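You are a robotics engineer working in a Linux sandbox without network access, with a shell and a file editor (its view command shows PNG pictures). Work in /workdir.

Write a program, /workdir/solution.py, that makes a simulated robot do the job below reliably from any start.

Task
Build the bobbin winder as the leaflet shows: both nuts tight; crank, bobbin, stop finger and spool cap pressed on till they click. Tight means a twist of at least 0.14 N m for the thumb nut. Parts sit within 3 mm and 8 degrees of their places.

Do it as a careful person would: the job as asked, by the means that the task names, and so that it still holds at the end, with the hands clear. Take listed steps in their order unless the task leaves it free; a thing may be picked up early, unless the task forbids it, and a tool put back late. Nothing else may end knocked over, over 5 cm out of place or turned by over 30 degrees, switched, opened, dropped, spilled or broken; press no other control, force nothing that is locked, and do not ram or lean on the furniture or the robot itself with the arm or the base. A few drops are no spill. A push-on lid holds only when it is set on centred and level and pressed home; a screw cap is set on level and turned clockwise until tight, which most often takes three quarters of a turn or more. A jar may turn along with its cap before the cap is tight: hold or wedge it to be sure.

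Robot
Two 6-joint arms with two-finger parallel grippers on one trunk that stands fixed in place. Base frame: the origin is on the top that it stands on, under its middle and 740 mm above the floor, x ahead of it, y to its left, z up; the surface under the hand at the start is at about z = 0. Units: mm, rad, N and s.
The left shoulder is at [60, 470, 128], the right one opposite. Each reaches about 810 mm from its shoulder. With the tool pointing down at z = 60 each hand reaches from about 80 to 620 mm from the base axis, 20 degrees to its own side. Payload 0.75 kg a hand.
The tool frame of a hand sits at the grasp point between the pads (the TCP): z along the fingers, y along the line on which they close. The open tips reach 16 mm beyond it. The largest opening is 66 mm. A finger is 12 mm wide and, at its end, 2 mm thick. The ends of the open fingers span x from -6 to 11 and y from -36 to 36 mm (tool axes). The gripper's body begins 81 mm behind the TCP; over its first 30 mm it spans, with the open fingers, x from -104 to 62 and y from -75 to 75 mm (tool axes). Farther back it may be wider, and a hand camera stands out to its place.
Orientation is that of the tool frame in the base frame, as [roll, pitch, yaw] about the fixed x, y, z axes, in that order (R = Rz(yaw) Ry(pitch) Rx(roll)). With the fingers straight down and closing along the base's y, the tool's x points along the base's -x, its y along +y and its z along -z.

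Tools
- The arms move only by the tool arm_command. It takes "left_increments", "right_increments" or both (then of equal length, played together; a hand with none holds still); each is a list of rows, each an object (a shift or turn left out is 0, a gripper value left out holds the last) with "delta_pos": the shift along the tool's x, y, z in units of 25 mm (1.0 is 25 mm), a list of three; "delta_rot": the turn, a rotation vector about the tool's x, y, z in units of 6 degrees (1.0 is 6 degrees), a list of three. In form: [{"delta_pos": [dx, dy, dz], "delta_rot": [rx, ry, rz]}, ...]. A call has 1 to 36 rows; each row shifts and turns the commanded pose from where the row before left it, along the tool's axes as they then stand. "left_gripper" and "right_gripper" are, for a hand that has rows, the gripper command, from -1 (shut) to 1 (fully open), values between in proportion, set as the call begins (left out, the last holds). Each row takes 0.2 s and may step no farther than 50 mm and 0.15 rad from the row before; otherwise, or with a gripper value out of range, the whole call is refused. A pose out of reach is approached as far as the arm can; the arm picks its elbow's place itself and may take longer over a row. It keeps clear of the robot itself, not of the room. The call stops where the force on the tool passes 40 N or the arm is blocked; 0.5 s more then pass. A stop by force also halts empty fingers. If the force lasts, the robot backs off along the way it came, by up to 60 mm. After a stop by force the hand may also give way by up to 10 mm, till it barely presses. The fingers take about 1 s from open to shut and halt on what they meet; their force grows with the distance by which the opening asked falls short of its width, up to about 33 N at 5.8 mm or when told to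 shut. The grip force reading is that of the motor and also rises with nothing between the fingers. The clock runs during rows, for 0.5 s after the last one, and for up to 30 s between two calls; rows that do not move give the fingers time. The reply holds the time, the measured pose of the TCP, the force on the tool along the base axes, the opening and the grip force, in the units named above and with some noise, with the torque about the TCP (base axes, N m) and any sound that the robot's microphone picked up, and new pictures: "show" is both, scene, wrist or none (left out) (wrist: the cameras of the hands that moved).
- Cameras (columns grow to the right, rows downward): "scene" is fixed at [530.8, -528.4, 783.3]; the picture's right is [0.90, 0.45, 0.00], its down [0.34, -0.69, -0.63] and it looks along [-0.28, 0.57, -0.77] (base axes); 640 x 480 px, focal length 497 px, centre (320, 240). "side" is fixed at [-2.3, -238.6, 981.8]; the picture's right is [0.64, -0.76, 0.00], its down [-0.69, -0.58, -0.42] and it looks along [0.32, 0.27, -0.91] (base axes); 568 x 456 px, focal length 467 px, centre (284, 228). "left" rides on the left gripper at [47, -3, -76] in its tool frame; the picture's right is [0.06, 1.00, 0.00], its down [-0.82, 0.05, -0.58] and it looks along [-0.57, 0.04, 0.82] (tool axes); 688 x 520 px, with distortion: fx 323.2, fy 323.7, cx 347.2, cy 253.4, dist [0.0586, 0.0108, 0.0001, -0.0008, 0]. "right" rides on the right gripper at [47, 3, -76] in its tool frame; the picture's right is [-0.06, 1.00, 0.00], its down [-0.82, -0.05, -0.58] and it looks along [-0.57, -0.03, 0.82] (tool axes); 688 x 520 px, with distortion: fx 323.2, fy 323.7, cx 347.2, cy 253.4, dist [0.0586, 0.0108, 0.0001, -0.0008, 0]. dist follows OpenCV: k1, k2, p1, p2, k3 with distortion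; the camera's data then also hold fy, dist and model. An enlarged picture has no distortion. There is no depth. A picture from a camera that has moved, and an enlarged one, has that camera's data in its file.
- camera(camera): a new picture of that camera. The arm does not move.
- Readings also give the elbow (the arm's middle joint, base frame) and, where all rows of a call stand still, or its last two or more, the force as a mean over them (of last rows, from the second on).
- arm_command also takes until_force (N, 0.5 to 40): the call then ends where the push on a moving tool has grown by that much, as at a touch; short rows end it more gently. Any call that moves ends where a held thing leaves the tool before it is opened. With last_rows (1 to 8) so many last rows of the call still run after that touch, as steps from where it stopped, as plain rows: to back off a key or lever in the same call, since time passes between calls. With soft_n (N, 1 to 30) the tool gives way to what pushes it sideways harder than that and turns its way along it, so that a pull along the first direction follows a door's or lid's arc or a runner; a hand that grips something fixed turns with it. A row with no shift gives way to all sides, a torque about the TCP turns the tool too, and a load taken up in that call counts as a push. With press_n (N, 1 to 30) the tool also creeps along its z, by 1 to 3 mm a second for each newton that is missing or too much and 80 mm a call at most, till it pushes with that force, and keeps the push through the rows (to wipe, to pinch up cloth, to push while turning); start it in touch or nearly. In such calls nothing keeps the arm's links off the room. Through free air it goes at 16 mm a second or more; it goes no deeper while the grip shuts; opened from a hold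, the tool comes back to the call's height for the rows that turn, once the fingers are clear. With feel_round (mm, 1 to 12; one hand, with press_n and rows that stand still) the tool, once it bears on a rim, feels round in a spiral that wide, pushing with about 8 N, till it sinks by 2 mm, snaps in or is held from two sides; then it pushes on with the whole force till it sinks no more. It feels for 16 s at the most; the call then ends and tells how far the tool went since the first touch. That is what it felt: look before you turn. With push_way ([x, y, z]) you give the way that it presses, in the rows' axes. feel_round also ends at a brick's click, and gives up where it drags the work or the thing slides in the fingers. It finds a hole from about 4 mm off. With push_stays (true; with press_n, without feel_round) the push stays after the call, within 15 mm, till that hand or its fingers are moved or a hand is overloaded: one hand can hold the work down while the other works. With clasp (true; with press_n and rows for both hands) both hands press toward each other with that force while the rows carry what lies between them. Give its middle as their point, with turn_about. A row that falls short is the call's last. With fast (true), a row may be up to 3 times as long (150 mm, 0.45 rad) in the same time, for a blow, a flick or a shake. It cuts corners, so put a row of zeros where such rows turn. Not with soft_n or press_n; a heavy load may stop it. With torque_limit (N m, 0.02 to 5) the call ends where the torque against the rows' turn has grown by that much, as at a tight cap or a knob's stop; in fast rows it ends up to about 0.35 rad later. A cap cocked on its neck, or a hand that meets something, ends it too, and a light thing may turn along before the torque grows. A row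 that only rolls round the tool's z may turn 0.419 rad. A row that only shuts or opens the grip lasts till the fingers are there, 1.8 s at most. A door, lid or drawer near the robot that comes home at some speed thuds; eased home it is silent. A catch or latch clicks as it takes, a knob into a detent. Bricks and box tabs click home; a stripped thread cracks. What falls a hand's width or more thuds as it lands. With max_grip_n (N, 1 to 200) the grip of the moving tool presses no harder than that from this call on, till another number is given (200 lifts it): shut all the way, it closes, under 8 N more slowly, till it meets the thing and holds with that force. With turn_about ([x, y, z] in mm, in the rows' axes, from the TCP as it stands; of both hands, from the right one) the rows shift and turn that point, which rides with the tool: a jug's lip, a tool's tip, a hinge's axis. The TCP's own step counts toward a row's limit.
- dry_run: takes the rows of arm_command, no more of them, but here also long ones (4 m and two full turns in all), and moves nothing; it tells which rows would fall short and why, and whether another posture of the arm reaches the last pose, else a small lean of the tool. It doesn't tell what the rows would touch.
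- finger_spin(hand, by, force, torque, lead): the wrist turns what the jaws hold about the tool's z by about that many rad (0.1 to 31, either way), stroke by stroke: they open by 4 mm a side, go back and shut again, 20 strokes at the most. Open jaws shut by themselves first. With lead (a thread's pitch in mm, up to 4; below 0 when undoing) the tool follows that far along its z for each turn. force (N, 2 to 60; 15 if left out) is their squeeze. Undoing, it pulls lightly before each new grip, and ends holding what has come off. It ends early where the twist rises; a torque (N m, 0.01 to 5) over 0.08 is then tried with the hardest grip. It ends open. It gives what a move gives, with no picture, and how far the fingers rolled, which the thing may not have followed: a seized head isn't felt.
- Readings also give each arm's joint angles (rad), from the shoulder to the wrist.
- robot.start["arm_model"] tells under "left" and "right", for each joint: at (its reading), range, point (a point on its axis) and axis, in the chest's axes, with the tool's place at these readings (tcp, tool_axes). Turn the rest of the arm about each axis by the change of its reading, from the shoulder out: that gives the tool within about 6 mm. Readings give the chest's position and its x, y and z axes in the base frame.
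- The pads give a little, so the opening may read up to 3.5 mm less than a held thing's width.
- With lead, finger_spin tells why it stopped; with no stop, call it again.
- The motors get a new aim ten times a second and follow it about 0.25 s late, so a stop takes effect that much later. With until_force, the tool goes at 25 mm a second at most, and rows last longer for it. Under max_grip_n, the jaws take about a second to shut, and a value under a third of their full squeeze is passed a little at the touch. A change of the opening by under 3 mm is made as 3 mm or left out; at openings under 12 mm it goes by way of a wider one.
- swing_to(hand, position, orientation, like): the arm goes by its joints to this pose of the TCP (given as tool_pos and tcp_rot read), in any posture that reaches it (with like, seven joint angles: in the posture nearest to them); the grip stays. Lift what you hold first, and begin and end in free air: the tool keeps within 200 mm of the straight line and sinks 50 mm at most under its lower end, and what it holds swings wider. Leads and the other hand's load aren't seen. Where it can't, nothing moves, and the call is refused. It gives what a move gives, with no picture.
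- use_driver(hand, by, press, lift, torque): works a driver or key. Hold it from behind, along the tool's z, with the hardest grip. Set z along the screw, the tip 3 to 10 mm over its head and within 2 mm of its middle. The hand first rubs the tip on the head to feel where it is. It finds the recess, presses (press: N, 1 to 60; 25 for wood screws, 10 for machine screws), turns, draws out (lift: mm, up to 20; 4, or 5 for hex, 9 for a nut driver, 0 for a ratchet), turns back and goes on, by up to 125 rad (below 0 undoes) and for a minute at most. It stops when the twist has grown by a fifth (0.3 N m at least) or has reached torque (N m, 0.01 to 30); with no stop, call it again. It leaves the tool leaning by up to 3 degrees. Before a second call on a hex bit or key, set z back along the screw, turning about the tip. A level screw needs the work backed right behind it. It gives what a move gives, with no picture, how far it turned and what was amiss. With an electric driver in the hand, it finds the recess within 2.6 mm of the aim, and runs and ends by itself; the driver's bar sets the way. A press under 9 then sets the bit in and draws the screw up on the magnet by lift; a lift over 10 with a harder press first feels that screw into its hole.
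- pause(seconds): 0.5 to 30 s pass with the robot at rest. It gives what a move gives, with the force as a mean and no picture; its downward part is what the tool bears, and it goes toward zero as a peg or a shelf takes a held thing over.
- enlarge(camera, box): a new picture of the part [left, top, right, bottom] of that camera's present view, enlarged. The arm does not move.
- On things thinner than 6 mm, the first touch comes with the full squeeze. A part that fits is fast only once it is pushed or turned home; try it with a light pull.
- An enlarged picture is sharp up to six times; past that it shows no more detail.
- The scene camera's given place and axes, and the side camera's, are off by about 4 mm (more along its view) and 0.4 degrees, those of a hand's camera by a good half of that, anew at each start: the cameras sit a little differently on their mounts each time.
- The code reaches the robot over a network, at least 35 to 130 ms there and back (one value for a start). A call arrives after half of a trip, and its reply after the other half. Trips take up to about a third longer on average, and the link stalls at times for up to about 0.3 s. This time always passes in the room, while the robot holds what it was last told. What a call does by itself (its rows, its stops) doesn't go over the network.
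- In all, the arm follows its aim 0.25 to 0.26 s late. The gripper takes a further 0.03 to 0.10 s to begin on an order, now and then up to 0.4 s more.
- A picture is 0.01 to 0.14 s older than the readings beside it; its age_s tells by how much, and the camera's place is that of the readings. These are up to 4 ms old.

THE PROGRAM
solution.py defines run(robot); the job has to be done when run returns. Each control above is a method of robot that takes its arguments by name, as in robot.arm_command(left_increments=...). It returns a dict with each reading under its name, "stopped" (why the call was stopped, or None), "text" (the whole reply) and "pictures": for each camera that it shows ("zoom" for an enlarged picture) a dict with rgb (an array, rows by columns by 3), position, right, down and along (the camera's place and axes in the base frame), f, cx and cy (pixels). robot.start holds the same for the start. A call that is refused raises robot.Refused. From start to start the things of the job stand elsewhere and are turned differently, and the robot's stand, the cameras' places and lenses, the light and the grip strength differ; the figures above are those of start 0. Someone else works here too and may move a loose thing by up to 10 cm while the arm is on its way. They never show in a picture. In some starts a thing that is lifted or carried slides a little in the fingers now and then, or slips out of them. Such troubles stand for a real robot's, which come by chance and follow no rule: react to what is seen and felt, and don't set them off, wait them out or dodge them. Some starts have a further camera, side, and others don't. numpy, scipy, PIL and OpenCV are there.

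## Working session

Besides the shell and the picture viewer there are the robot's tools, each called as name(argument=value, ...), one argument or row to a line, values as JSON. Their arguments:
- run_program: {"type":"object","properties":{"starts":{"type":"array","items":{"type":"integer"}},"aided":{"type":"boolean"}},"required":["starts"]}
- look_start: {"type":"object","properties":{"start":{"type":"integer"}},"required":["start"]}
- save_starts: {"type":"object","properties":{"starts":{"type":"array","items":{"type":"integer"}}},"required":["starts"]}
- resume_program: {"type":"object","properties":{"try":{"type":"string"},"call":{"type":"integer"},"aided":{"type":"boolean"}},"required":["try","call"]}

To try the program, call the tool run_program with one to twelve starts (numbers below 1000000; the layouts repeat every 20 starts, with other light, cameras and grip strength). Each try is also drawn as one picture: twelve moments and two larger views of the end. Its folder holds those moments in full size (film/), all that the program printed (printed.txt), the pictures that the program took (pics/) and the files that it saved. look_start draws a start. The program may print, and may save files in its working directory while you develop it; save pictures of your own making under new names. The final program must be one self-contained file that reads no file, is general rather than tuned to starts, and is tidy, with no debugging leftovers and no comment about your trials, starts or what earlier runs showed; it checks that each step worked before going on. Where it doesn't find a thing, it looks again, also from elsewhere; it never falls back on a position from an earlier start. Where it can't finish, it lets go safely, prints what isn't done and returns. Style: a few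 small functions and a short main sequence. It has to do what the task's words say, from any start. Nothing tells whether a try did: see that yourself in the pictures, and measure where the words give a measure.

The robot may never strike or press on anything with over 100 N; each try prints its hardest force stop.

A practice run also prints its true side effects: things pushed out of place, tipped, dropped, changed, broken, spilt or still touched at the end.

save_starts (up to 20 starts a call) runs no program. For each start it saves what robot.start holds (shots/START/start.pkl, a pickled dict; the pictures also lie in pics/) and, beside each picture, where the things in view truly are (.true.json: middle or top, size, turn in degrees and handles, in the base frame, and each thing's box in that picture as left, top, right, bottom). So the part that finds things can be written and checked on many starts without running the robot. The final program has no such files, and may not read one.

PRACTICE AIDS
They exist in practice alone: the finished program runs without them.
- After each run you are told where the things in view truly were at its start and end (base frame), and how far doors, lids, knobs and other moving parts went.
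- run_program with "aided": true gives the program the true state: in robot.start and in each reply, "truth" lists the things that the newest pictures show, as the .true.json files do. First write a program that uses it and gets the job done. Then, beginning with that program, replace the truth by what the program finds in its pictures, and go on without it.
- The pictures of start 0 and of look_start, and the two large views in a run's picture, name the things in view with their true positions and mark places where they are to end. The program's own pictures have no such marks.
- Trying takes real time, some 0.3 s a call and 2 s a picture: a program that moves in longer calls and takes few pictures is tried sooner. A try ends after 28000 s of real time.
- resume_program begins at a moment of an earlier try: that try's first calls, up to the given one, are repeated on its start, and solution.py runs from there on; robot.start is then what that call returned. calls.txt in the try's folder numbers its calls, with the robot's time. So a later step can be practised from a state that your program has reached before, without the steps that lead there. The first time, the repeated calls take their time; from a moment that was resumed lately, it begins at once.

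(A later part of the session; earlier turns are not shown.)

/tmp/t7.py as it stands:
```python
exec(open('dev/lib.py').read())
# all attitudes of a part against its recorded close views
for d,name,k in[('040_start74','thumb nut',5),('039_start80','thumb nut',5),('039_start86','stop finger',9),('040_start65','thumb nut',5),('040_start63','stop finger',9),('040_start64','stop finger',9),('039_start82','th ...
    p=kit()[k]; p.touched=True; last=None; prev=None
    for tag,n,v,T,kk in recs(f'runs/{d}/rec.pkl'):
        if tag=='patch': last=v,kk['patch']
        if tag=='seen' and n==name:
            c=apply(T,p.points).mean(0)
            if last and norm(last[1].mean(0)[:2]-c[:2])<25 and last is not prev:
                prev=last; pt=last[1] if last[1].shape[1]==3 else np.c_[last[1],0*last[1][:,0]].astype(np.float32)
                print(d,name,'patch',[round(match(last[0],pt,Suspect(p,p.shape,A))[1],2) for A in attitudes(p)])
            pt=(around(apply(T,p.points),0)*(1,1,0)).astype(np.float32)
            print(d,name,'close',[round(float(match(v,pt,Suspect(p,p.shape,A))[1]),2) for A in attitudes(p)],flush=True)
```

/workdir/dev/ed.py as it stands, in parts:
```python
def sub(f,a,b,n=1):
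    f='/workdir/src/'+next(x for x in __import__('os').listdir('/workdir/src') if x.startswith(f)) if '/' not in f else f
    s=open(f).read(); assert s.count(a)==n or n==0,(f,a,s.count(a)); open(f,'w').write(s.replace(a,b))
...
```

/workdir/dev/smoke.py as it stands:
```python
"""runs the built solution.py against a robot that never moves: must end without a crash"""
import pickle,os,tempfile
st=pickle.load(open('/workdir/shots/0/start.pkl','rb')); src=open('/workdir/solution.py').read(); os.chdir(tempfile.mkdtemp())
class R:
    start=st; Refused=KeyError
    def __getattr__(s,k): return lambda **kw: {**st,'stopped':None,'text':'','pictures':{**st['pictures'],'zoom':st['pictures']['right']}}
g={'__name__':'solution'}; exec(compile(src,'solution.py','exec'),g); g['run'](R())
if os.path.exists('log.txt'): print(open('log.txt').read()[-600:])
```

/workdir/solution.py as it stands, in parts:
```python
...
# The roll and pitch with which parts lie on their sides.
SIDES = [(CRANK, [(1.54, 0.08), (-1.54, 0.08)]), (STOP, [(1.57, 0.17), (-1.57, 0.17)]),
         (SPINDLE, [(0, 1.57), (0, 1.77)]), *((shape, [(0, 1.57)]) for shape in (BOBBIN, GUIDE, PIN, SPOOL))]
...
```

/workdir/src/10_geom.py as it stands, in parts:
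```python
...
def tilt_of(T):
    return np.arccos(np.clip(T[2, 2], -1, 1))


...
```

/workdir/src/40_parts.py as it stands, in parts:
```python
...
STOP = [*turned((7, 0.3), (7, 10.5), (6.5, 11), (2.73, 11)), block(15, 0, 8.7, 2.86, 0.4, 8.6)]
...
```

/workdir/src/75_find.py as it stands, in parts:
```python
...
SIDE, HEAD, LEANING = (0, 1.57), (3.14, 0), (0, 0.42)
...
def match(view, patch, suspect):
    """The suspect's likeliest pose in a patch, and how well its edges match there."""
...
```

```bash
cd /workdir && cat src/75_find*
```

```text
# ------------------------------------------------------------------ finding the parts

Suspect = namedtuple("Suspect", "thing shape attitude")
TABLE = np.stack(np.meshgrid(np.arange(-70, 580, CELL), np.arange(-600, 600, CELL), 0.0), -1)[:, :, 0]
# Fingertips, yaw and lean of the left hand for views that cover its half of the table.
SURVEY = [((300, 510, 220), 0), ((260, 210, 260), 0.8), ((100, 110, 260), 0), ((260, 110, 260), 1.57),
          ((260, 160, 260), 0)]
# The roll and pitch with which fallen parts come to rest, besides upright.
SIDE, HEAD, LEANING = (0, 1.57), (3.14, 0), (0, 0.42)
FALLEN = [(CRANK, [(1.54, 0.08), (-1.54, 0.08)]), (STOP, [(1.57, 0.17), (-1.57, 0.17), HEAD]),
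          (PLATE, [(0.42, 0), (-0.42, 0)]), (SPINDLE, [SIDE, (0, 1.77)]), (NUT, [SIDE, HEAD, LEANING]),
          (BOBBIN, [SIDE, LEANING]), *((shape, [SIDE]) for shape in (GUIDE, PIN, SPOOL))]


def attitudes(part):
    """The ways in which a part may rest. Untouched parts but for the crank stand upright."""
    turns = [(0, 0)]
    if part.touched or part.shape is CRANK:
        turns += next((turns for shape, turns in FALLEN if shape is part.shape), [LEANING])
    return [part.grounded(pose(turn=Rotation.from_euler("xy", turn).as_matrix())) for turn in turns]


def suspects(bench):
    """All that is still to be found, in each attitude."""
    found = [Suspect(rest, rest.laden(), np.eye(4)) for rest in bench.rests if rest.T is None]
    lost = {id(part.shape): part for part in bench.parts[::-1]
            if part.T is None and not part.rest and not part.fitted}
    return found + [Suspect(part, part.shape, T) for part in lost.values() for T in attitudes(part)]


def hidden_floor(view, things, level):
    """The cells of a level floor that these things hide from the camera, with a margin."""
    mask = np.zeros(TABLE.shape[:2], np.uint8)
    for shape, T in things:
        for solid in shape:
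            sight = apply(T, cloud([solid], 12)) - view.eye
            flat = view.eye[:2] + sight[:, :2] * (view.eye[2] - level) / np.maximum(-sight[:, 2:], 40)
            cells = ((flat - TABLE[0, 0, :2]) / CELL).round().astype(np.int32)
            cv2.fillConvexPoly(mask, cv2.convexHull(cells), 1)
    return cv2.dilate(mask, np.ones((7, 7))) > 0


def patches(bench, view, level):
    """The outlines of what the picture shows besides the known things, on the table or the base."""
    floor, things = TABLE + level * UP, bench.things()
    shade = cv2.GaussianBlur(np.log(view.rgb + 25), (0, 0), 1.2)
    slope = np.hypot(cv2.Sobel(shade, -1, 1, 0), cv2.Sobel(shade, -1, 0, 1)).max(2) / 8
    near = norm(floor - view.eye, axis=2) < min(1.6 * view.eye[2], 500)
    if level == DECK:
        things = [(BASE[1:] if shape is BASE else shape, T) for shape, T in things]
        near &= (np.abs(apply(inv(bench.base), floor))[..., :2] < (45, 118)).all(2)
    busy = (view.sample(slope, view.pixels(floor)) > 0.03) & view.sees(floor) & near
    busy = (busy & ~hidden_floor(view, things, level)).astype(np.uint8)
    busy = cv2.morphologyEx(busy, cv2.MORPH_CLOSE, np.ones((3, 3)))
    outlines = cv2.findContours(busy, cv2.RETR_EXTERNAL, cv2.CHAIN_APPROX_NONE)[0]
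    outlines = [floor[line[:, 0, 1], line[:, 0, 0]].astype(np.float32) for line in outlines]
    outlines = [line for line in outlines if min(cv2.minAreaRect(line[:, :2].copy())[1]) > 9]
    return sorted(outlines, key=len, reverse=True)


def paints(view):
    """The paint that each pixel shows."""
    r, g, b = np.moveaxis(np.log(tints(view) + 0.03), -1, 0)
    return np.select([r - g > 0.4, b - r > 0.4, g - b > 0.2, g < -1.1, g > 0.1],
                     [RED, BLUE, YELLOW, DARK, PLAIN | YELLOW], PLAIN)


def silhouette(view, shape, T):
    mask = np.zeros(view.blind.shape, np.uint8)
    for solid in shape:
        for span in zip(solid.profile, solid.profile[1:]):
            pixels = view.pixels(apply(T, cloud([solid._replace(profile=span)], 4)))
            cv2.fillConvexPoly(mask, cv2.convexHull(pixels.round().astype(np.int32)), 1)
    return mask


def blemish(view, painted, suspect, T):
    """How much speaks against a suspect at T: strange paint on it, its paint round it, or
    that the picture does not show it whole."""
    inside = silhouette(view, suspect.shape, T)
    rim = cv2.dilate(inside, np.ones((7, 7))) > cv2.dilate(inside, np.ones((3, 3)))
    own = suspect.thing.paints
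    strange = ((painted & own == 0) & (inside > 0)).sum() / max(inside.sum(), 1)
    spilt = ((painted & own > 0) & (painted & PLAIN == 0) & rim).sum() / max(rim.sum(), 1)
    hidden = 1 - view.sees(apply(T, cloud(suspect.shape))).mean()
    allowed = 0.02 if own & PLAIN else 0.2
    return 2 * max(strange - allowed, 0) + max(spilt - 0.1, 0) + 2 * max(hidden - 0.05, 0)


def match(view, patch, suspect):
    """The suspect's likeliest pose in a patch, and how well its edges match there."""
    attitude = lifted(suspect.attitude, patch[0, 2])
    points = apply(attitude, cloud(suspect.shape))
    middle, radius = cv2.minEnclosingCircle(points[:, :2].astype(np.float32))
    centre, extent = cv2.minEnclosingCircle(patch[:, :2].copy())
    if not 0.55 * radius < extent < radius + 70:
        return attitude, 0
    centre = view.on_level(view.pixels(np.r_[centre, patch[0, 2]]), points[:, 2].mean())[0]
    reach = abs(extent - radius) + 8
    turns = any(solid.hx for solid in suspect.shape) or askew(attitude)
    step = max(reach / (12 if turns else 25), radius / 30, 1)
    yaws = np.linspace(0, 2 * np.pi, int(2.5 * radius / step) if turns else 1, False)
    start = pose((-middle[0], -middle[1], 0)) @ attitude

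    def edges(view, T):
        return view.edges(suspect.shape, T, max(radius / 25, 0.7))

    T = best_match([view], edges, [upright(*centre[:2], 0, yaw) @ start for yaw in yaws], reach, step)[0]
    pivot, found = apply(T @ inv(start), (0, 0, patch[0, 2])), []
    free = leeway(3, 6) if 0.2 < tilt_of(T) < 0.8 else leeway((3, 3, 1.5), (0.5, 0.5, 5 * turns))
    for turn in [0, np.pi] if radius > 60 else [0]:
        guess = best_match([view], edges, [nudged(T, np.r_[0, 0, 0, 0, 0, turn], pivot)], step, step / 2)[0]
        fit = fit_edges([view], edges, guess, free, (step, step / 2, 0.5, 0.3), pivot)
        found.append(best_match([view], edges, [fit.T], 0, 0.5))
    return max(found, key=lambda pair: pair[1])


def identify(bench, wide, painted, view, patch, least):
    """Tells which missing thing a patch shows, if any, and notes its place."""
    taken, best = Relief(bench.things(), 0), (least, None, None)
    for suspect in suspects(bench):
        T, score = match(view, patch, suspect)
        if score > best[0] and taken.depth(apply(T, cloud(suspect.shape)).mean(0)[None]) < 0:
            log('    suspect', suspect.thing.name, '%.2f %.2f' % (score, blemish(wide, painted, suspect, T)), T[:3, 3]) if VERBOSE else 0  #dev
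            best = max(best, (score - blemish(wide, painted, suspect, T), suspect.thing, T), key=lambda found: found[0])
    if best[1]:
        best[1].place(best[2])
        log('  found', best[1].name, '%.2f' % best[0], best[2][:3, 3], 'tilt %.0f' % (tilt_of(best[2]) * 57.3))  #dev


def search(bench, arm, least):
    """Looks for the missing things among what the hand's camera shows."""
    wide, tried = arm.look(), []
    rec('survey', arm.side, wide, bench.base)  #dev
    painted = paints(wide)
    levels = [0, DECK] if any(part.touched and part.T is None and not part.fitted for part in bench.parts) else [0]
    while suspects(bench) and len(tried) < 20:
        fresh = [patch for level in levels for patch in patches(bench, wide, level)
                 if all(norm(patch.mean(0) - place) > 6 for place in tried)]
        if not fresh:
            return
        tried.append(fresh[0].mean(0))
        view = arm.zoom(wide, around(fresh[0], 12))
        rec('patch', arm.side, view, None, patch=fresh[0])  #dev
        identify(bench, wide, painted, view, fresh[0], least)


def make_way(bench, arm):
    """Gets the other arm out of this one's way, and this one's fingers clear of things."""
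    for other in bench.arms:
        if other is not arm and not other.parked:
            park(other, bench.things())
    points = apply(arm.hand, np.vstack([hand_cloud(width) for width in (0, 22, 44, 66)]))
    depth = Relief(bench.things(), 4).depth(points)
    if depth > -4:
        arm.rise(depth + 8, 10)
    arm.sync()


def look_from(bench, arm, poses, least):
    """Searches from one pose after the other for as long as something is missing. A thing is
    taken as found where it matches at least so well."""
    things = bench.things() + UNKNOWN
    relief, points = Relief(things, 12), hand_cloud(66)
    for T in poses:
        if suspects(bench) and arm.posture(T) is not None and relief.depth(apply(T, points)) < -10:
            make_way(bench, arm)
            if arm.width < 60:
                arm.grip(66)
            travel(arm, T, things)
            search(bench, arm, least)


def survey(bench):
    """Searches the whole table, if need be again from other sides and less strictly."""
    for turn, least in ((0, 0.5), (0.6, 0.41), (-0.6, 0.35)):
        for arm in bench.arms:
            poses = [hand_at((x, y * arm.sign, z - 80 * abs(turn)), (yaw + turn) * arm.sign, 0.5)
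                     for (x, y, z), yaw in SURVEY]
            look_from(bench, arm, poses, least)


def look_round(bench, spot):
    """Searches round a spot on the table from several sides."""
    arm = min(bench.arms, key=lambda arm: norm(arm.shoulder - spot))
    ways = [[arm.viewpoint(spot, 270, yaw * arm.sign, lean) for lean in (0.4, 0.1, -0.2, -0.5, 0.7)]
            for yaw in (0, -1.57, 1.57, -0.8, 0.8, -2.4)]
    ways = [[T for T in way if arm.posture(T) is not None][:1] for way in ways]
    look_from(bench, arm, sum(ways, [])[:4], 0.43)


def find(bench, part):
    """Makes sure that the part's place is known: searches where it was last, then all over."""
    if part.T is None and part.last is not None:
        look_round(bench, part.last * (1, 1, 0))
    if part.T is None:
        survey(bench)
    if part.T is None and part.rest:
        part.rest = None
        find(bench, part)
    if part.T is None:
        raise Failure(f"the {part.name} was not found")
```

```bash
cd /workdir && cat src/70_plan*
```

```text
# ------------------------------------------------------------------ choosing arm, grasp and goal

# The grasp is the hand's pose in the part's frame. The goal is the part's pose: in the base's
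# frame if it is the seat, else at a free place on the table.
Plan = namedtuple("Plan", "arm grasp goal seated")
Hold = namedtuple("Hold", "point width yaws")
ALL_WAYS = np.arange(24) * np.pi / 12
RAISING = -0.75, 0.75  # the leans with which a part can be both taken lying and put upright


def opening(width):
    return width + 11


def holds(part):
    """The ways in which the fingers can pinch a part as it now lies, the best first."""
    yaws = part.yaws or ALL_WAYS
    if askew(part.T) and (part.lying or not part.yaws):
        yaws = np.add(ALONG, np.arctan2(part.T[2, 1], part.T[2, 0]))
    usual = Hold((0, 0, part.pinch), part.width, yaws)
    if part.shape is STOP:
        return [usual, Hold((8.35, 0, part.pinch), 30.7, ACROSS)][part.lying:]
    return [Hold((33.1, 0, 19), 14.2, ACROSS) if part.shape is CRANK and part.lying else usual]


def grasps(part, leans):
    """Grasps that lean so far from the part's axis, none deeper than what it lies on allows."""
    found, floor = [], 0 if part.rest else part.lowest(part.T)
    for grasp in (hand_at(part.hold.point, yaw, lean) for lean in leans for yaw in part.hold.yaws):
        hand = part.T @ grasp
        space = (apply(hand, FINGER[:2])[:, 2].min() - floor - 0.3) / max(-hand[2, 2], 0.3)
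        found.append(grasp @ pose((1.0 * (part.shape is NUT), 0, min(5 - 2 * part.lying, space))))
    return found


def cheapest(options):
    """The pair of cost and option with the least cost; the option is None if none is possible."""
    cost, option = min(options, key=lambda pair: pair[0], default=(np.inf, None))
    return cost, option if cost < np.inf else None


class Room:
    """Tells how easily an arm can have its hand at a pose on a part. After setbacks it judges
    with some caprice, so that other ways get their turn."""

    def __init__(self, bench, part):
        self.reliefs = [Relief(bench.things(part), margin) for margin in (0, 4, 10)]
        self.points = hand_cloud(opening(part.hold.width))
        self.caprice, self.dice = min(0.6 * part.setbacks, 2.4), np.random.default_rng(part.setbacks)

    def cost(self, arm, T, rise=45):
        depths = [relief.depth(apply(T, self.points)) - 2 for relief in self.reliefs]
        q = arm.posture(T) if depths[0] < 0 else None
        if q is None or arm.posture(lifted(T, rise)) is None:
            return np.inf
        awkward = 0.1 * abs(q[5]) + abs(q[3]) + 3 * max(0.8 - q[2], 0) + 3 * max(-0.4 - q[1], 0)
        return awkward + 3 * (depths[1] > 0) + 0.7 * (depths[2] > 0) + self.caprice * self.dice.random()

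    def takes(self, arm, T, grasps):
        """The costs and grasps with which the arm can take a part at T, the easiest first."""
        options = sorted(((self.cost(arm, T @ grasp), grasp) for grasp in grasps), key=lambda pair: pair[0])
        return ((cost, grasp) for cost, grasp in options if cost < np.inf and arm.admits(T @ grasp))

    def take(self, arm, T, grasps):
        return next(self.takes(arm, T, grasps), (np.inf, None))

    def put(self, arm, grasp, goals, rise=45):
        return cheapest((self.cost(arm, goal @ grasp, rise), goal) for goal in goals)


def direct_plan(bench, part, room):
    """The best way to take a part straight to its seat, and its cost."""
    best = np.inf, None
    yaws = ALONG if part.shape is GUIDE else [0] if part.yaws else ALL_WAYS
    seats = [bench.base @ part.seat @ upright(0, 0, 0, yaw) for yaw in yaws]
    for lean in RAISING if part.lying else [0] if part.shape is NUT else [0, -0.15, 0.15, -0.3, 0.3]:
        for arm in bench.arms if best[0] > 8 * abs(lean) + 0.5 else []:
            for cost, grasp in islice(room.takes(arm, part.T, grasps(part, [lean])), 2 if part.yaws else 1):
                more, goal = room.put(arm, grasp, seats, part.lead + 30)
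                if goal is not None:
                    plan = Plan(arm, grasp, inv(bench.base) @ goal, True)
                    best = cheapest([best, (cost + more + 8 * abs(lean), plan)])
    return best


def free_places(bench, part, arm):
    """Clear places on the table in easy reach of an arm; first those that suit the arm nearest
    to the part's seat as well."""
    seat = (bench.base @ part.seat)[:3, 3]
    nearest = min((other.shoulder for other in bench.arms), key=lambda point: norm(point - seat))
    relief = Relief(bench.things(part), min(norm(part.points[:, :2], axis=1).max(), 45) + 20)

    def handy(place, shoulder):
        return 260 < norm((place - shoulder)[:2]) < 550

    def detour(place):
        return norm(place - part.T[:3, 3]) + norm(place - seat) + 0.7 * norm(place - nearest)

    places = [np.array([x, y, 0.0]) for x in range(60, 440, 20) for y in range(-400, 401, 20)]
    places = [place for place in places if relief.depth(place[None]) <= 0 and handy(place, arm.shoulder)]
    return sorted(places, key=lambda place: (not handy(place, nearest), detour(place)))


def standing_plan(bench, part, arm, grasp, room, limit, attitude=np.eye(4), then=None):
    """A way, cheaper than the limit, to put the part on a free place in this attitude, and if
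    asked so that one of these grasps can take it then."""
    for place in free_places(bench, part, arm)[:180:3]:
        goals = [pose(place, yaw * UP) @ part.grounded(attitude) for yaw in ALL_WAYS[::2]]
        goals = [goal for goal in goals if room.reliefs[2].depth(apply(goal, part.points)) < 1]
        if then:
            goals = [goal for goal in goals if room.take(arm, goal, then)[0] < 0.4 * limit]
        cost, goal = room.put(arm, grasp, goals)
        if cost < limit:
            return Plan(arm, grasp, goal, False)
    return None


def next_stage(part, grasp):
    """The attitude in which a grasp leaves the part, and the grasps that it is then ready for."""
    if grasp[2, 2] < -0.65:
        return np.eye(4), None
    if askew(part.T):
        return part.T, grasps(part, RAISING)
    sides = [part.T @ pose(turn=turn * grasp[:3, 1]) for turn in ACROSS]
    return min(sides, key=lambda T: (T @ grasp)[2, 2]), None


def staged_plan(bench, part, room):
    """A way to stand the part on a better place, to lay it down ready for raising, or to turn it
    from its head onto its side."""
    if not part.lying:
        groups = [{-lean, lean} for lean in (0, 0.08, 0.15, 0.3, 0.45, 0.6, 0.75)]
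    elif askew(part.T):
        groups = [RAISING] * part.stands_alone + [(-1.57, 1.57), (-1.25, 1.25, -1.9, 1.9)]
    else:
        groups = [np.add(RAISING, np.pi)]
    for limit, leans, arm in product((2.5, 6), groups, bench.arms):
        cost, grasp = room.take(arm, part.T, grasps(part, leans))
        plan = cost < limit and standing_plan(bench, part, arm, grasp, room, limit, *next_stage(part, grasp))
        if plan:
            return plan
    return None


def choose_plan(bench, part):
    """Straight to the seat where that is easy, else by way of a free place."""
    if not part.rest:
        lowest = part.lowest(part.T)
        part.T = lifted(part.T, DECK * (lowest > DECK / 2) - lowest)
    for rank, hold in enumerate(holds(part)):
        part.hold = hold
        room = Room(bench, part)
        indirect = rank or part.lying and part.stands_alone
        cost, plan = (np.inf, None) if indirect else direct_plan(bench, part, room)
        if plan is None or cost > 4 and not (part.rest or part.lying or part.moves):
            plan = staged_plan(bench, part, room) or plan
        if plan:
            return plan
    raise Failure(f"the {part.name} is out of reach")
```

```bash
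cd /workdir && cat src/80_work*
```

```text
# ------------------------------------------------------------------ measuring closely


class Bench:
    """The robot, and what is known of the things on the table."""

    def __init__(self, robot):
        self.robot, self.arms = robot, [Arm(robot, side) for side in ("right", "left")]
        self.parts, self.base, self.leaflet = kit(), None, None
        plate, guide, pin, felt = (self.parts[k] for k in (4, 10, 11, 12))
        self.rests = [Rest("bridge rest", PLATE_REST, (plate, 0, 12)),
                      Rest("pin rest", PIN_REST, (pin, 52.3, 8), (guide, 0, 8), (felt, -52.3, 18))]

    def things(self, *without):
        """Everything that stands in the way, as pairs of shape and pose."""
        parts = [(part.shape, self.base @ part.seat if part.fitted else part.T)
                 for part in self.parts if part not in without and (part.fitted or part.T is not None)]
        rests = [(rest.shape, rest.T) for rest in self.rests if rest.T is not None]
        return [(FIXTURES, np.eye(4)), (LEAFLET, self.leaflet), (BASE, self.base), *rests, *parts]


def spun(part, T):
    """The poses that a part at T may take by rolling between the pads."""
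    yaws = np.linspace(-0.6, 0.6, 31) if part.shape in (CRANK, STOP) else [0]
    return [nudged(T, np.r_[0, 0, 0, yaw * T[:3, 2]], apply(T, part.hold.point)) for yaw in yaws]


def sight_part(bench, arm, part):
    """Measures closely where a part lies under the hand. Its rest, if it has one, shows the way."""
    view = arm.zoom(arm.look(), around(apply(part.T, part.points), 12))
    turns = np.linspace(-3, 3, 7) / norm(part.points, axis=1).max() if part.yaws or askew(part.T) else [0]
    guesses, reach = [nudged(part.T, np.r_[0, 0, z, 0, 0, turn]) for z in (-3, 0, 3) for turn in turns], 12
    if part.rest:
        laden, guesses = part.rest.laden(), [T @ inv(part.T) @ part.rest.T for T in guesses]
        part.rest.place(best_match([view], lambda view, T: view.edges(laden, T, 0.5), guesses, reach)[0])
        guesses, reach = [lifted(part.T, z) for z in (-1.5, 0, 1.5)], 2.4
    others = [thing for thing in bench.things(part)[3:] if norm(thing[1][:2, 3] - part.T[:2, 3]) < 70]

    def edges(view, T):
        return view.edges(part.shape, T, 0.5, others)

    T, score = best_match([view], edges, guesses, reach)
    free = leeway(2, 3 if askew(part.T) else (0.5, 0.5, 3 * bool(part.yaws)))
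    fit = fit_edges([view], edges, T, free, (1, 0.5, 0.25, 0.12))
    log('  seen', bench.robot.n, gap(fit.T, part.T) * DEG, 'score %.2f share %.2f' % (score, fit.share)); save(f'{bench.robot.n:04d}_seen', view, [edges(view, fit.T)[::2]]); rec('seen', part.name, view, fit.T)  #dev
    if score + fit.share < 0.88:
        part.lose(part.T[:3, 3])
        raise Trouble(f"the {part.name} is not where it was")
    part.T = fit.T


def sight_held(arm, part, wide):
    """Measures the part's pose in the hand afresh: it may have slid or swung between the pads."""
    T, axes, pinch = arm.hand @ part.held, arm.hand[:3, :3], apply(arm.hand, TIP - (0, 0, 5))
    view = arm.zoom(wide, around(apply(T, part.points), 2 + 5 * bool(part.yaws)))

    def edges(view, T):
        return view.edges(part.shape, T, 0.4)

    T = best_match([view], edges, spun(part, T), 1.5 * (part.shape in (CRANK, STOP)), 0.5)[0]
    swings = [nudged(T, np.r_[x * axes[:, 0], turn * axes[:, 1]], pinch)
              for x in (-3, 0, 3) for turn in np.linspace(-0.24, 0.24, 9)]
    free = np.kron(np.eye(2), axes) @ leeway((1, 0.5, 0.7), 1.5 if part.yaws else (0.5, 1.5, 0))
    kept, slid = (fit_edges([view], edges, guess, free, (1, 0.5, 0.25, 0.12), pinch)
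                  for guess in (T, best_match([view], edges, swings, 7, 0.6, axes.T[1:])[0]))
    fit = slid if slid.share > kept.share + 0.03 else kept
    log('  held', arm.robot.n, gap(inv(arm.hand) @ fit.T, part.held) * DEG, 'tilt %.1f share %.2f %.2f' % (tilt_of(fit.T) * 57.3, kept.share, slid.share), 'pinch', apply(inv(arm.hand) @ fit.T, part.hold.point)); save(f'{arm.robot.n:04d}_held', view, [edges(view, fit.T)[::2]]); rec('held', part.name, view, fit.T, hand=arm.hand, guess=T)  #dev
    part.held = inv(arm.hand) @ fit.T


def base_edges(bench, *hiding):
    """The edges of the base and what is fitted to it, as a function of view and pose."""
    shapes = [(BASE, np.eye(4))] + [(part.shape, part.seat) for part in bench.parts if part.fitted]

    def edges(view, T):
        placed = [(shape, T @ seat) for shape, seat in shapes]
        solid = [*hiding, (BASE[1:], placed[0][1])] + placed[1:]
        return np.vstack([view.edges(shape, at, 0.7, [s for s in solid if s[1] is not at])
                          for shape, at in placed])
    return edges


def sight_base(bench, arm, wide, spot, *hiding):
    """The base's pose as this hand's camera sees it round a spot in the base's frame."""
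    spot, edges = apply(bench.base, spot), base_edges(bench, *hiding)
    box = np.array([(x, y, z) for x in (-32, 32) for y in (-32, 32) for z in (-25, 0)])
    view = arm.zoom(wide, spot + box)
    fit = fit_edges([view, wide], edges, bench.base, leeway(3, 0.5), (2, 1, 0.5, 0.25, 0.15), spot)
    if fit.share < 0.58:
        turns = [nudged(bench.base, np.r_[0, 0, 0, 0, 0, turn], spot) for turn in np.linspace(-0.1, 0.1, 9)]
        guess = best_match([wide], edges, turns, 16, 1)[0]
        fit = max(fit, fit_edges([view, wide], edges, guess, leeway(3, 0.5), (1, 0.5, 0.25, 0.15), spot),
                  key=lambda fit: fit.share)
    log('  base', bench.robot.n, np.r_[apply(fit.T @ inv(bench.base), spot) - spot, gap(fit.T, bench.base)[3:]] * DEG, 'share %.2f' % fit.share); save(f'{bench.robot.n:04d}_base', view, [edges(view, fit.T)[::2]])  #dev
    if fit.share < 0.45:
        arm.rise(100, 20)
        found = first_sight(arm, edges, 0.56)[1].T
        bench.base = upright(*found[:2, 3], 0, yaw_of(found))
        raise Trouble("the base is not where it was")
    shift = spot - apply(fit.T @ inv(bench.base), spot)
    bench.base = nudged(bench.base, np.r_[-shift[:2], 0, 0, 0, wrap(yaw_of(fit.T) - yaw_of(bench.base))], spot)
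    return fit.T, view


def sight_mate(bench, part, base, view, *hiding):
    """How far the tip of a loose shaft or pin that the part goes on stands off its place."""
    below = [other for other in bench.parts if other.fitted and norm((other.seat - part.seat)[:2, 3]) < 1]
    mate = max(below, key=lambda other: other.top, default=None)
    if mate is None:
        return np.eye(4)
    T = base @ mate.seat

    def edges(view, at):
        rows = view.edges(mate.shape, at, 0.2, hiding)
        return rows[rows[:, 2] > T[2, 3] + mate.points[:, 2].max() - 10]

    guess = best_match([view], edges, [T], 4 if mate.shape is PIN else 1, 0.25)[0]
    fit = fit_edges([view], edges, guess, leeway((1, 1, 0.1)), (0.5, 0.25, 0.12))
    log('  mate', mate.name, gap(fit.T, T)[:3], 'share %.2f' % fit.share); save(f'{bench.robot.n:04d}_mate', view, [edges(view, fit.T)[::2]])  #dev
    return fit.T @ inv(T) if fit.share > 0.5 else np.eye(4)


def sight_seated(bench, arm, part):
    """Looks at a part that was let go on its mate. Gives its seat and its step from there."""
    wide = arm.look()
    base = sight_base(bench, arm, wide, part.seat[:3, 3], (part.shape, bench.base @ part.seat))[0]
    seat = base @ part.seat
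    span = np.vstack([apply(lifted(seat, z), part.points) for z in (0, min(part.lead, 25))])
    view = arm.zoom(wide, around(span, 4 + 3 * bool(part.yaws)))
    others = [(BASE[1:], base)] + [(other.shape, base @ other.seat) for other in bench.parts if other.fitted]

    def edges(view, T):
        return view.edges(part.shape, T, 0.4, others)

    guesses = [lifted(T, z) for T in spun(part, seat) for z in np.arange(-1, part.lead + 2, 0.7)]
    guess, score = best_match([view], edges, guesses, 0.8)
    free = leeway((0.5, 0.5, 2), (1, 1, 4 * bool(part.yaws)))
    fit = fit_edges([view], edges, guess, free, (1, 0.5, 0.25, 0.12))
    log('  inspect', bench.robot.n, gap(fit.T, seat) * DEG, 'score %.2f share %.2f' % (score, fit.share)); save(f'{bench.robot.n:04d}_insp', view, [edges(view, fit.T)[::2]]); part.shape is NUT or rec('insp', part.name, view, fit.T, seat=seat)  #dev
    step = gap(fit.T, seat)
    return seat, step if score + fit.share > 0.92 and step[2] > -4.5 and norm(step[:2]) < 5 else None

# ------------------------------------------------------------------ taking and putting


def pick(bench, part, plan):
    """Takes a part up."""
    arm, width = plan.arm, part.hold.width
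    make_way(bench, arm)
    arm.grip(opening(width))
    tips = apply(part.T @ plan.grasp, TIP)[2]
    rise = max(apply(part.T, part.points)[:, 2].max() - tips + 12, 30)
    travel(arm, lifted(part.T @ plan.grasp, rise), bench.things())
    sight_part(bench, arm, part)
    T, part.touched = part.T @ plan.grasp, True
    arm.go(lifted(T, rise - 6), lifted(T, 14), pace=8)
    arm.hover(T, TIP, 6, 0.9)
    arm.sink(T[2, 3], firmest=3)
    arm.rest()
    if norm(arm.tips - apply(T, TIP)) > 6:
        raise Trouble(f"the fingers did not get to the {part.name}")
    arm.grip(0, part.force)
    log('  grasp', gap(arm.hand, T) * DEG, 'width', arm.width)  #dev
    if not holding(arm, part):
        raise Trouble(f"the fingers missed the {part.name}")
    held = inv(arm.hand) @ part.T
    part.held, part.rest = pose((0, -apply(held @ plan.grasp, TIP)[1], 0)) @ held, None
    arm.rise(22, 5)


def holding(arm, part):
    return -4 < arm.width - part.hold.width < 1.5


def in_hand(part):
    return part.held is not None and not part.free and holding(part.arm, part)


def set_down(bench, part, plan):
    """Puts the held part on the free place that the plan names."""
    arm, width = plan.arm, part.hold.width
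    travel(arm, lifted(plan.goal @ inv(part.held), 25), bench.things(part), apply(part.held, part.points))
    sight_held(arm, part, arm.look())
    T = plan.goal @ inv(part.held)
    arm.hover(T, TIP, 6, 2)
    arm.sink(T[2, 3] - 5, firmest=3.5)
    log('  set down', gap(arm.hand @ part.held, plan.goal) * DEG, arm.force)  #dev
    placed = pose(gap(arm.hand @ part.held, plan.goal)[:3] * (1, 1, 0)) @ plan.goal
    arm.rest()
    arm.grip(opening(width))
    part.T, part.held, part.moves = placed, None, part.moves + 1


def line_up(bench, part, plan):
    """Carries the part to where the camera sees both it and its seat, then over the seat. Gives
    the hand's pose with the part seated."""
    arm, things, load = plan.arm, bench.things(part), apply(part.held, part.points)
    T = lifted(bench.base @ plan.goal @ inv(part.held), part.lead + 12)
    aside = min(norm(part.points[:, :2], axis=1).max(), 27) + 8
    beside = pose(-aside * unit(T[:3, 0] * (1, 1, 0))) @ T
    points = apply(beside, np.vstack([load, hand_cloud(arm.width)]))
    beside = within_reach(arm, lifted(beside, max(Relief(things, 6).depth(points) + 8, 0)))
    travel(arm, beside, things, load)
    wide = arm.look()
    sight_held(arm, part, wide)
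    hiding = part.shape, arm.hand @ part.held
    base, view = sight_base(bench, arm, wide, (*part.seat[:2, 3], part.entry), hiding)
    seated = sight_mate(bench, part, base, view, hiding) @ base @ plan.goal @ inv(part.held)
    arm.go(lifted(seated, max(beside[2, 3] - seated[2, 3], part.lead + 14)), pace=8)
    return seated


def engage(arm, part, seated, feel):
    """Starts the part on its mate, if asked feeling for it, and tells whether it went on."""
    entry, foot = lifted(seated, part.lead), part.held[:3, 3]
    def st(tag): log('  ', tag, arm.robot.n, np.r_[apply(arm.hand, foot) - apply(entry, foot), gap(arm.hand, entry)[3:]] * DEG, 'F', arm.force, 'w', arm.width)  #dev
    engage.st = st  #dev
    arm.hover(entry, foot, 5, 0.45)
    went = arm.sink(entry[2, 3] - 4.5, 1.8)
    st('engage %s' % went)  #dev
    if feel and not went:
        arm.send([arm.aim], may_stop=True, press_n=5, feel_round=3, push_way=(-arm.hand[2, :3]).tolist())
        went = arm.hand[2, 3] < entry[2, 3] - 2.7
        st('felt %s' % went)  #dev
    return went


def slide_down(arm, part, seated):
    """Takes the started part down its mate, and tells whether it kept on it."""
    if part.shape is NUT:
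        arm.rest()
        arm.roll(WIND - arm.wrist, 0.2, torque_limit=0.05)
    else:
        arm.go(lifted(seated, -1), pace=4, free=False)
        engage.st('down lead %.1f' % part.lead)  #dev
    return norm(gap(arm.hand @ part.held, seated @ part.held)[:2]) < 4


def put_on(bench, part, plan):
    """Gets the held part onto its mate, down as far as it goes, and lets it go."""
    arm = plan.arm
    arm.clicked = False
    for attempt in range(6):
        seated = line_up(bench, part, plan)
        if engage(arm, part, seated, attempt >= 2) and slide_down(arm, part, seated):
            break
        arm.rise(max(seated[2, 3] + part.lead - arm.hand[2, 3], 0) + 14, 4)
        arm.sync()
    else:
        raise Trouble(f"the {part.name} would not go on")
    arm.rest()
    arm.grip(part.width + 6 if part.shape is NUT else opening(part.width))
    part.free = True

# ------------------------------------------------------------------ making fast


def straddle(arm, T, point):
    """Brings the hand down, turned as it is, till one of its points is at the origin of T."""
    goal = pose(T[:3, 3] - apply(arm.hand, point)) @ arm.hand
    arm.go(lifted(goal, max(arm.hand[2, 3] - goal[2, 3], 14)), lifted(goal, 14), pace=8)
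    arm.hover(goal, point, 5, 0.7)
    arm.sink(goal[2, 3], firmest=3)


def grip_nut(arm, part, T, offset, force):
    """Takes hold of the nut at T, with its axis so far off the middle of the pads."""
    level = hand_at((0, 0, 0), yaw_of(arm.hand) + np.pi)
    arm.go(pose(arm.hand[:3, 3], level[:3, :3]))
    straddle(arm, lifted(T, 5.7), TIP - (offset, 0, 0))
    arm.grip(0, force)
    if not holding(arm, part):
        raise Trouble("the fingers missed the nut")
    arm.rest()


def tighten(arm):
    """Turns slowly on till the pads slip, and gives the twist that it reached."""
    twists = []
    for _ in range(6):
        arm.roll(0.07, 0.025)
        twists.append(arm.twist)
    log('   tighten', arm.robot.n, twists, arm.width)  #dev
    arm.roll(-0.015)
    return sorted(twists)[-2]


def back_off(arm, part, width):
    """Lets go of a part on its mate and rises to where the camera sees it."""
    if abs(arm.width - part.width) < 3:
        arm.grip(width)
    arm.rise(part.top + 27 - arm.tips[2])
    if arm.width < part.width:
        arm.grip(width)


def screw_down(bench, arm, part):
    """Runs a nut down by strokes of the wrist and tightens it. Tells whether it is on its stud."""
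    stalls, proofs = 0, 0
    for _ in range(24):
        back_off(arm, part, part.width + 6)
        arm.roll((0 if stalls else -WIND) - arm.wrist)
        arm.sync()
        seat, step = sight_seated(bench, arm, part)
        if step is None or proofs >= 2:
            return step is not None
        height, T = step[2], lifted(seat, max(step[2] - 1, 0))
        if stalls and height < min(2 + 0.8 * stalls, 4.4):
            grip_nut(arm, part, T, 0, 200)
            twist = tighten(arm)
            proofs += sum(twist > level for level in TIGHT)
            stalls *= twist > 0.13
        else:
            grip_nut(arm, part, T, 1.7, 15)
            stopped = arm.roll(WIND - arm.wrist, 0.2, torque_limit=0.05 if height < 2.7 else 0.1)
            stalls = stalls + 1 if stopped and height < 4.4 else 0
            log('   stroke', arm.robot.n, apply(arm.hand, (1.0, 0, 16.2)) - T[:3, 3], 'q6 %.2f' % arm.wrist, arm.force, arm.twist, arm.width, stopped)  #dev
    raise Failure(f"the {part.name} did not get tight")


def turn_back(arm, part, T, angle):
    """Turns a part that sits askew on its mate."""
    straddle(arm, lifted(T, part.pinch - 3), TIP)
    arm.grip(0, 15)
    arm.go(nudged(arm.hand, np.r_[0, 0, 0, -angle * UP], T[:3, 3]), free=False)
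    log('   turned back', arm.robot.n, angle * 57.3, arm.width, arm.twist)  #dev
    arm.rest()


def push_home(arm, part, T):
    """Presses the part at T down with the tips of the half shut fingers."""
    width, top = part.face
    arm.grip(width)
    straddle(arm, lifted(T, top), TIP + (np.clip(-30 * arm.hand[2, 0], -4, 4), 0, 0))
    arm.press(36 if part.clicks else 12)
    arm.rest()


def press_down(bench, arm, part):
    """Sees a part home on its mate. Tells whether it is on there at all."""
    for _ in range(7):
        back_off(arm, part, opening(part.width))
        arm.sync()
        seat, step = sight_seated(bench, arm, part)
        if step is None:
            return False
        T = lifted(seat, max(step[2], 0))
        if part.shape in (CRANK, STOP) and abs(step[5]) > (0.12 if arm.clicked else 0.07):
            turn_back(arm, part, T, step[5])
        elif step[2] > 2.2 or part.clicks and not arm.clicked:
            push_home(arm, part, T)
        else:
            return True
    raise Failure(f"the {part.name} did not go home")

# ------------------------------------------------------------------ the job


def fetch(bench, part):
    """Takes the part to its mate, or to a place from which it can be taken there."""
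    find(bench, part)
    plan = choose_plan(bench, part)
    log('PLAN', part.name, plan.arm.side, bench.robot.n, 'seated' if plan.seated else plan.goal[:3, 3], 'yaw %.0f %.0f lean %.0f' % ((yaw_of(part.T @ plan.grasp) * 57.3 + 180) % 360, (yaw_of(plan.goal @ plan.grasp) * 57.3 + 180) % 360, 180 - tilt_of(plan.grasp) * 57.3))  #dev
    part.plan, part.arm, part.free = plan, plan.arm, False
    pick(bench, part, plan)
    (put_on if plan.seated else set_down)(bench, part, plan)


def put_away(bench, part):
    """Stands a part that the hand still holds on the table."""
    part.arm.rise(25, 4)
    part.arm.sync()
    plan = standing_plan(bench, part, part.arm, inv(part.held), Room(bench, part), 6)
    if plan is None:
        raise Failure(f"there is no place to put the {part.name} down")
    set_down(bench, part, plan)


def follow_up(bench, part):
    """Sees to a part that the hand has let go, missed or lost."""
    arm, tips = part.arm, part.arm.tips
    arm.rest()
    if part.held is not None and norm((bench.base @ part.seat @ inv(part.held) @ pose(TIP))[:2, 3] - tips[:2]) < 40:
        part.fitted = (screw_down if part.shape is NUT else press_down)(bench, arm, part)
    if not part.fitted:
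        arm.grip(max(arm.width, opening(part.width)))
        arm.rise(40)
        if part.held is not None:
            part.lose(tips)
    part.arm = part.held = None


def build_in(bench, part):
    """Brings a part to its place and makes it fast there, starting anew after any trouble."""
    for _ in range(24):
        try:
            if part.arm is None:
                fetch(bench, part)
            elif not in_hand(part):
                follow_up(bench, part)
            elif part.plan.seated and not part.stands_alone and part.setbacks < 4:
                put_on(bench, part, part.plan)
            else:
                put_away(bench, part)
        except Trouble as trouble:
            print(f"{part.name}: {trouble}")
            part.setbacks += 1
            log('TROUBLE', bench.robot.n, trouble, part.arm and (part.arm.tips, part.arm.width))  #dev
        if part.fitted:
            return
    raise Failure(f"the {part.name} could not be fitted")


def withdraw(bench, arm):
    """Lets go of what the hand holds and takes it clear of the work."""
    for part in bench.parts:
        if part.arm is arm and in_hand(part):
            put_away(bench, part)
    if not arm.parked:
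        arm.rest()
        arm.grip(min(arm.width + 10, 66))
        arm.rise(40)
        park(arm, UNKNOWN if bench.base is None else bench.things() + UNKNOWN)


def build(bench):
    if bench.base is not None: return [build_in(bench, part) or checkpoint(bench, str(k)) for k, part in enumerate(bench.parts) if not part.fitted]  #dev
    for arm in bench.arms:
        park(arm)
    bench.base, bench.leaflet = calibrate(bench.arms)
    survey(bench)
    checkpoint(bench, 'found')  #dev
    for part in bench.parts:
        build_in(bench, part)
        checkpoint(bench, str(bench.parts.index(part)))  #dev


def attempt(step, bench, *arguments):
    try:
        step(bench, *arguments)
    except (Trouble, Failure, bench.robot.Refused) as reason:
        print("Stopped:", reason)
        log('FAILED', bench.robot.n, reason)  #dev


def run(robot):
    robot = Counted(robot)  #dev
    bench = Bench(robot)
    bench = resumed(robot) or bench  #dev
    attempt(build, bench)
    for arm in bench.arms:
        attempt(withdraw, bench, arm)
    left = [part.name for part in bench.parts if not part.fitted]
    print("Not fitted: " + ", ".join(left) if left else "The bobbin winder is built.")
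    log('END', robot.clock)  #dev
```

```bash
cd /workdir && cat > /tmp/e7.py <<'EOF'
exec(open('dev/ed.py').read())
sub('75',"(STOP, [(1.57, 0.17), (-1.57, 0.17), HEAD]),","(STOP, [(1.57, 0.17), (-1.57, 0.17)]),")
sub('75','''def suspects(bench):''','''def handicap(attitude):
    """A leaning fit is freer than the others, and a part's underside shows fewer edges than its top."""
    return float(np.select([tilt_of(attitude) > 3, 0.2 < tilt_of(attitude) < 0.8], [-0.15, 0.08]))


def suspects(bench):''')
sub('75','''        T, score = match(view, patch, suspect)
''','''        T, score = match(view, patch, suspect)
        score -= handicap(suspect.attitude)
''')
EOF
python3 /tmp/e7.py && cat src/10_geom.py && export OMP_NUM_THREADS=1 && python3 dev/build.py dev/m_none.py && python3 -W ignore dev/smoke.py && time python3 -W ignore /tmp/t7.py
```

```text
# ------------------------------------------------------------------ poses (4 x 4, mm)

UP = np.array([0.0, 0.0, 1.0])


def pose(at=(0, 0, 0), turn=(0, 0, 0)):
    """Pose from a position and a rotation vector or matrix."""
    T = np.eye(4)
    turn = np.asarray(turn, float)
    T[:3, :3] = turn if turn.ndim == 2 else cv2.Rodrigues(turn)[0]
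    T[:3, 3] = at
    return T


def upright(x, y, z=0.0, yaw=0.0):
    return pose((x, y, z), (0, 0, yaw))


def lifted(T, height):
    return pose((0, 0, height)) @ T


def inv(T):
    return pose(-T[:3, :3].T @ T[:3, 3], T[:3, :3].T)


def apply(T, points):
    return np.asarray(points, float) @ T[:3, :3].T + T[:3, 3]


def rotvec(R):
    return Rotation.from_matrix(R[:3, :3]).as_rotvec()


def nudged(T, step, pivot=None):
    """T shifted by step[:3] and turned by step[3:] about a pivot, in the outer frame."""
    pivot = T[:3, 3] if pivot is None else np.asarray(pivot, float)
    return pose(pivot + step[:3], step[3:]) @ pose(-pivot) @ T


def gap(A, B):
    """The step that nudges pose B onto pose A."""
    return np.r_[A[:3, 3] - B[:3, 3], rotvec(A[:3, :3] @ B[:3, :3].T)]


def yaw_of(T):
    return np.arctan2(T[1, 0], T[0, 0])


def tilt_of(T):
    return np.arccos(np.clip(T[2, 2], -1, 1))


def askew(T):
    """Whether a pose is neither upright nor upside down."""
    return abs(T[2, 2]) < 0.985


def wrap(angle):
    return (angle + np.pi) % (2 * np.pi) - np.pi


def unit(v):
    return v / np.maximum(norm(v, axis=-1, keepdims=True), 1e-9)
1935 lines
Stopped: the base was not found
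Not fitted: drive wheel, idler hub, rubber tyre, spindle, bridge plate, thumb nut, thumb nut, bobbin, crank, stop finger, thread guide, spool pin, felt pad, thread spool, spool cap
START 14:34:57
FAILED 24 the base was not found
END 0.0

040_start74 thumb nut close [0.02, 0.04, 0.0, 0.02]
040_start74 thumb nut patch [np.float64(0.75), np.float64(0.31), np.float64(0.41), np.float64(0.65)]
040_start74 thumb nut close [0.72, 0.18, 0.4, 0.65]
040_start74 thumb nut patch [np.float64(0.65), np.float64(0.29), np.float64(0.72), np.float64(0.6)]
040_start74 thumb nut close [0.7, 0.21, 0.66, 0.62]
039_start80 thumb nut close [0.75, 0.26, 0.38, 0.61]
039_start80 thumb nut patch [np.float64(0.68), np.float64(0.15), np.float64(0.65), np.float64(0.54)]
039_start80 thumb nut close [0.69, 0.2, 0.62, 0.63]
039_start86 stop finger close [0.79, 0.48, 0.43]
039_start86 stop finger patch [np.float64(0.77), np.float64(0.41), np.float64(0.42)]
039_start86 stop finger close [0.71, 0.43, 0.4]
040_start65 thumb nut close [0.01, 0.02, 0.01, 0.01]
040_start65 thumb nut patch [np.float64(0.78), np.float64(0.34), np.float64(0.4), np.float64(0.76)]
040_start65 thumb nut close [0.74, 0.26, 0.36, 0.63]
040_start65 thumb nut close [0.79, 0.26, 0.4, 0.61]
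040_start63 stop finger close [0.84, 0.42, 0.33]
040_start64 stop finger close [0.78, 0.53, 0.4]
039_start82 thumb nut close [0.8, 0.18, 0.37, 0.74]
039_start82 thumb nut patch [np.float64(0.76), np.float64(0.23), np.float64(0.41), np.float64(0.61)]
039_start82 thumb nut close [0.77, 0.25, 0.36, 0.65]
real	0m19.160s
user	0m18.283s
sys	0m0.892s
```

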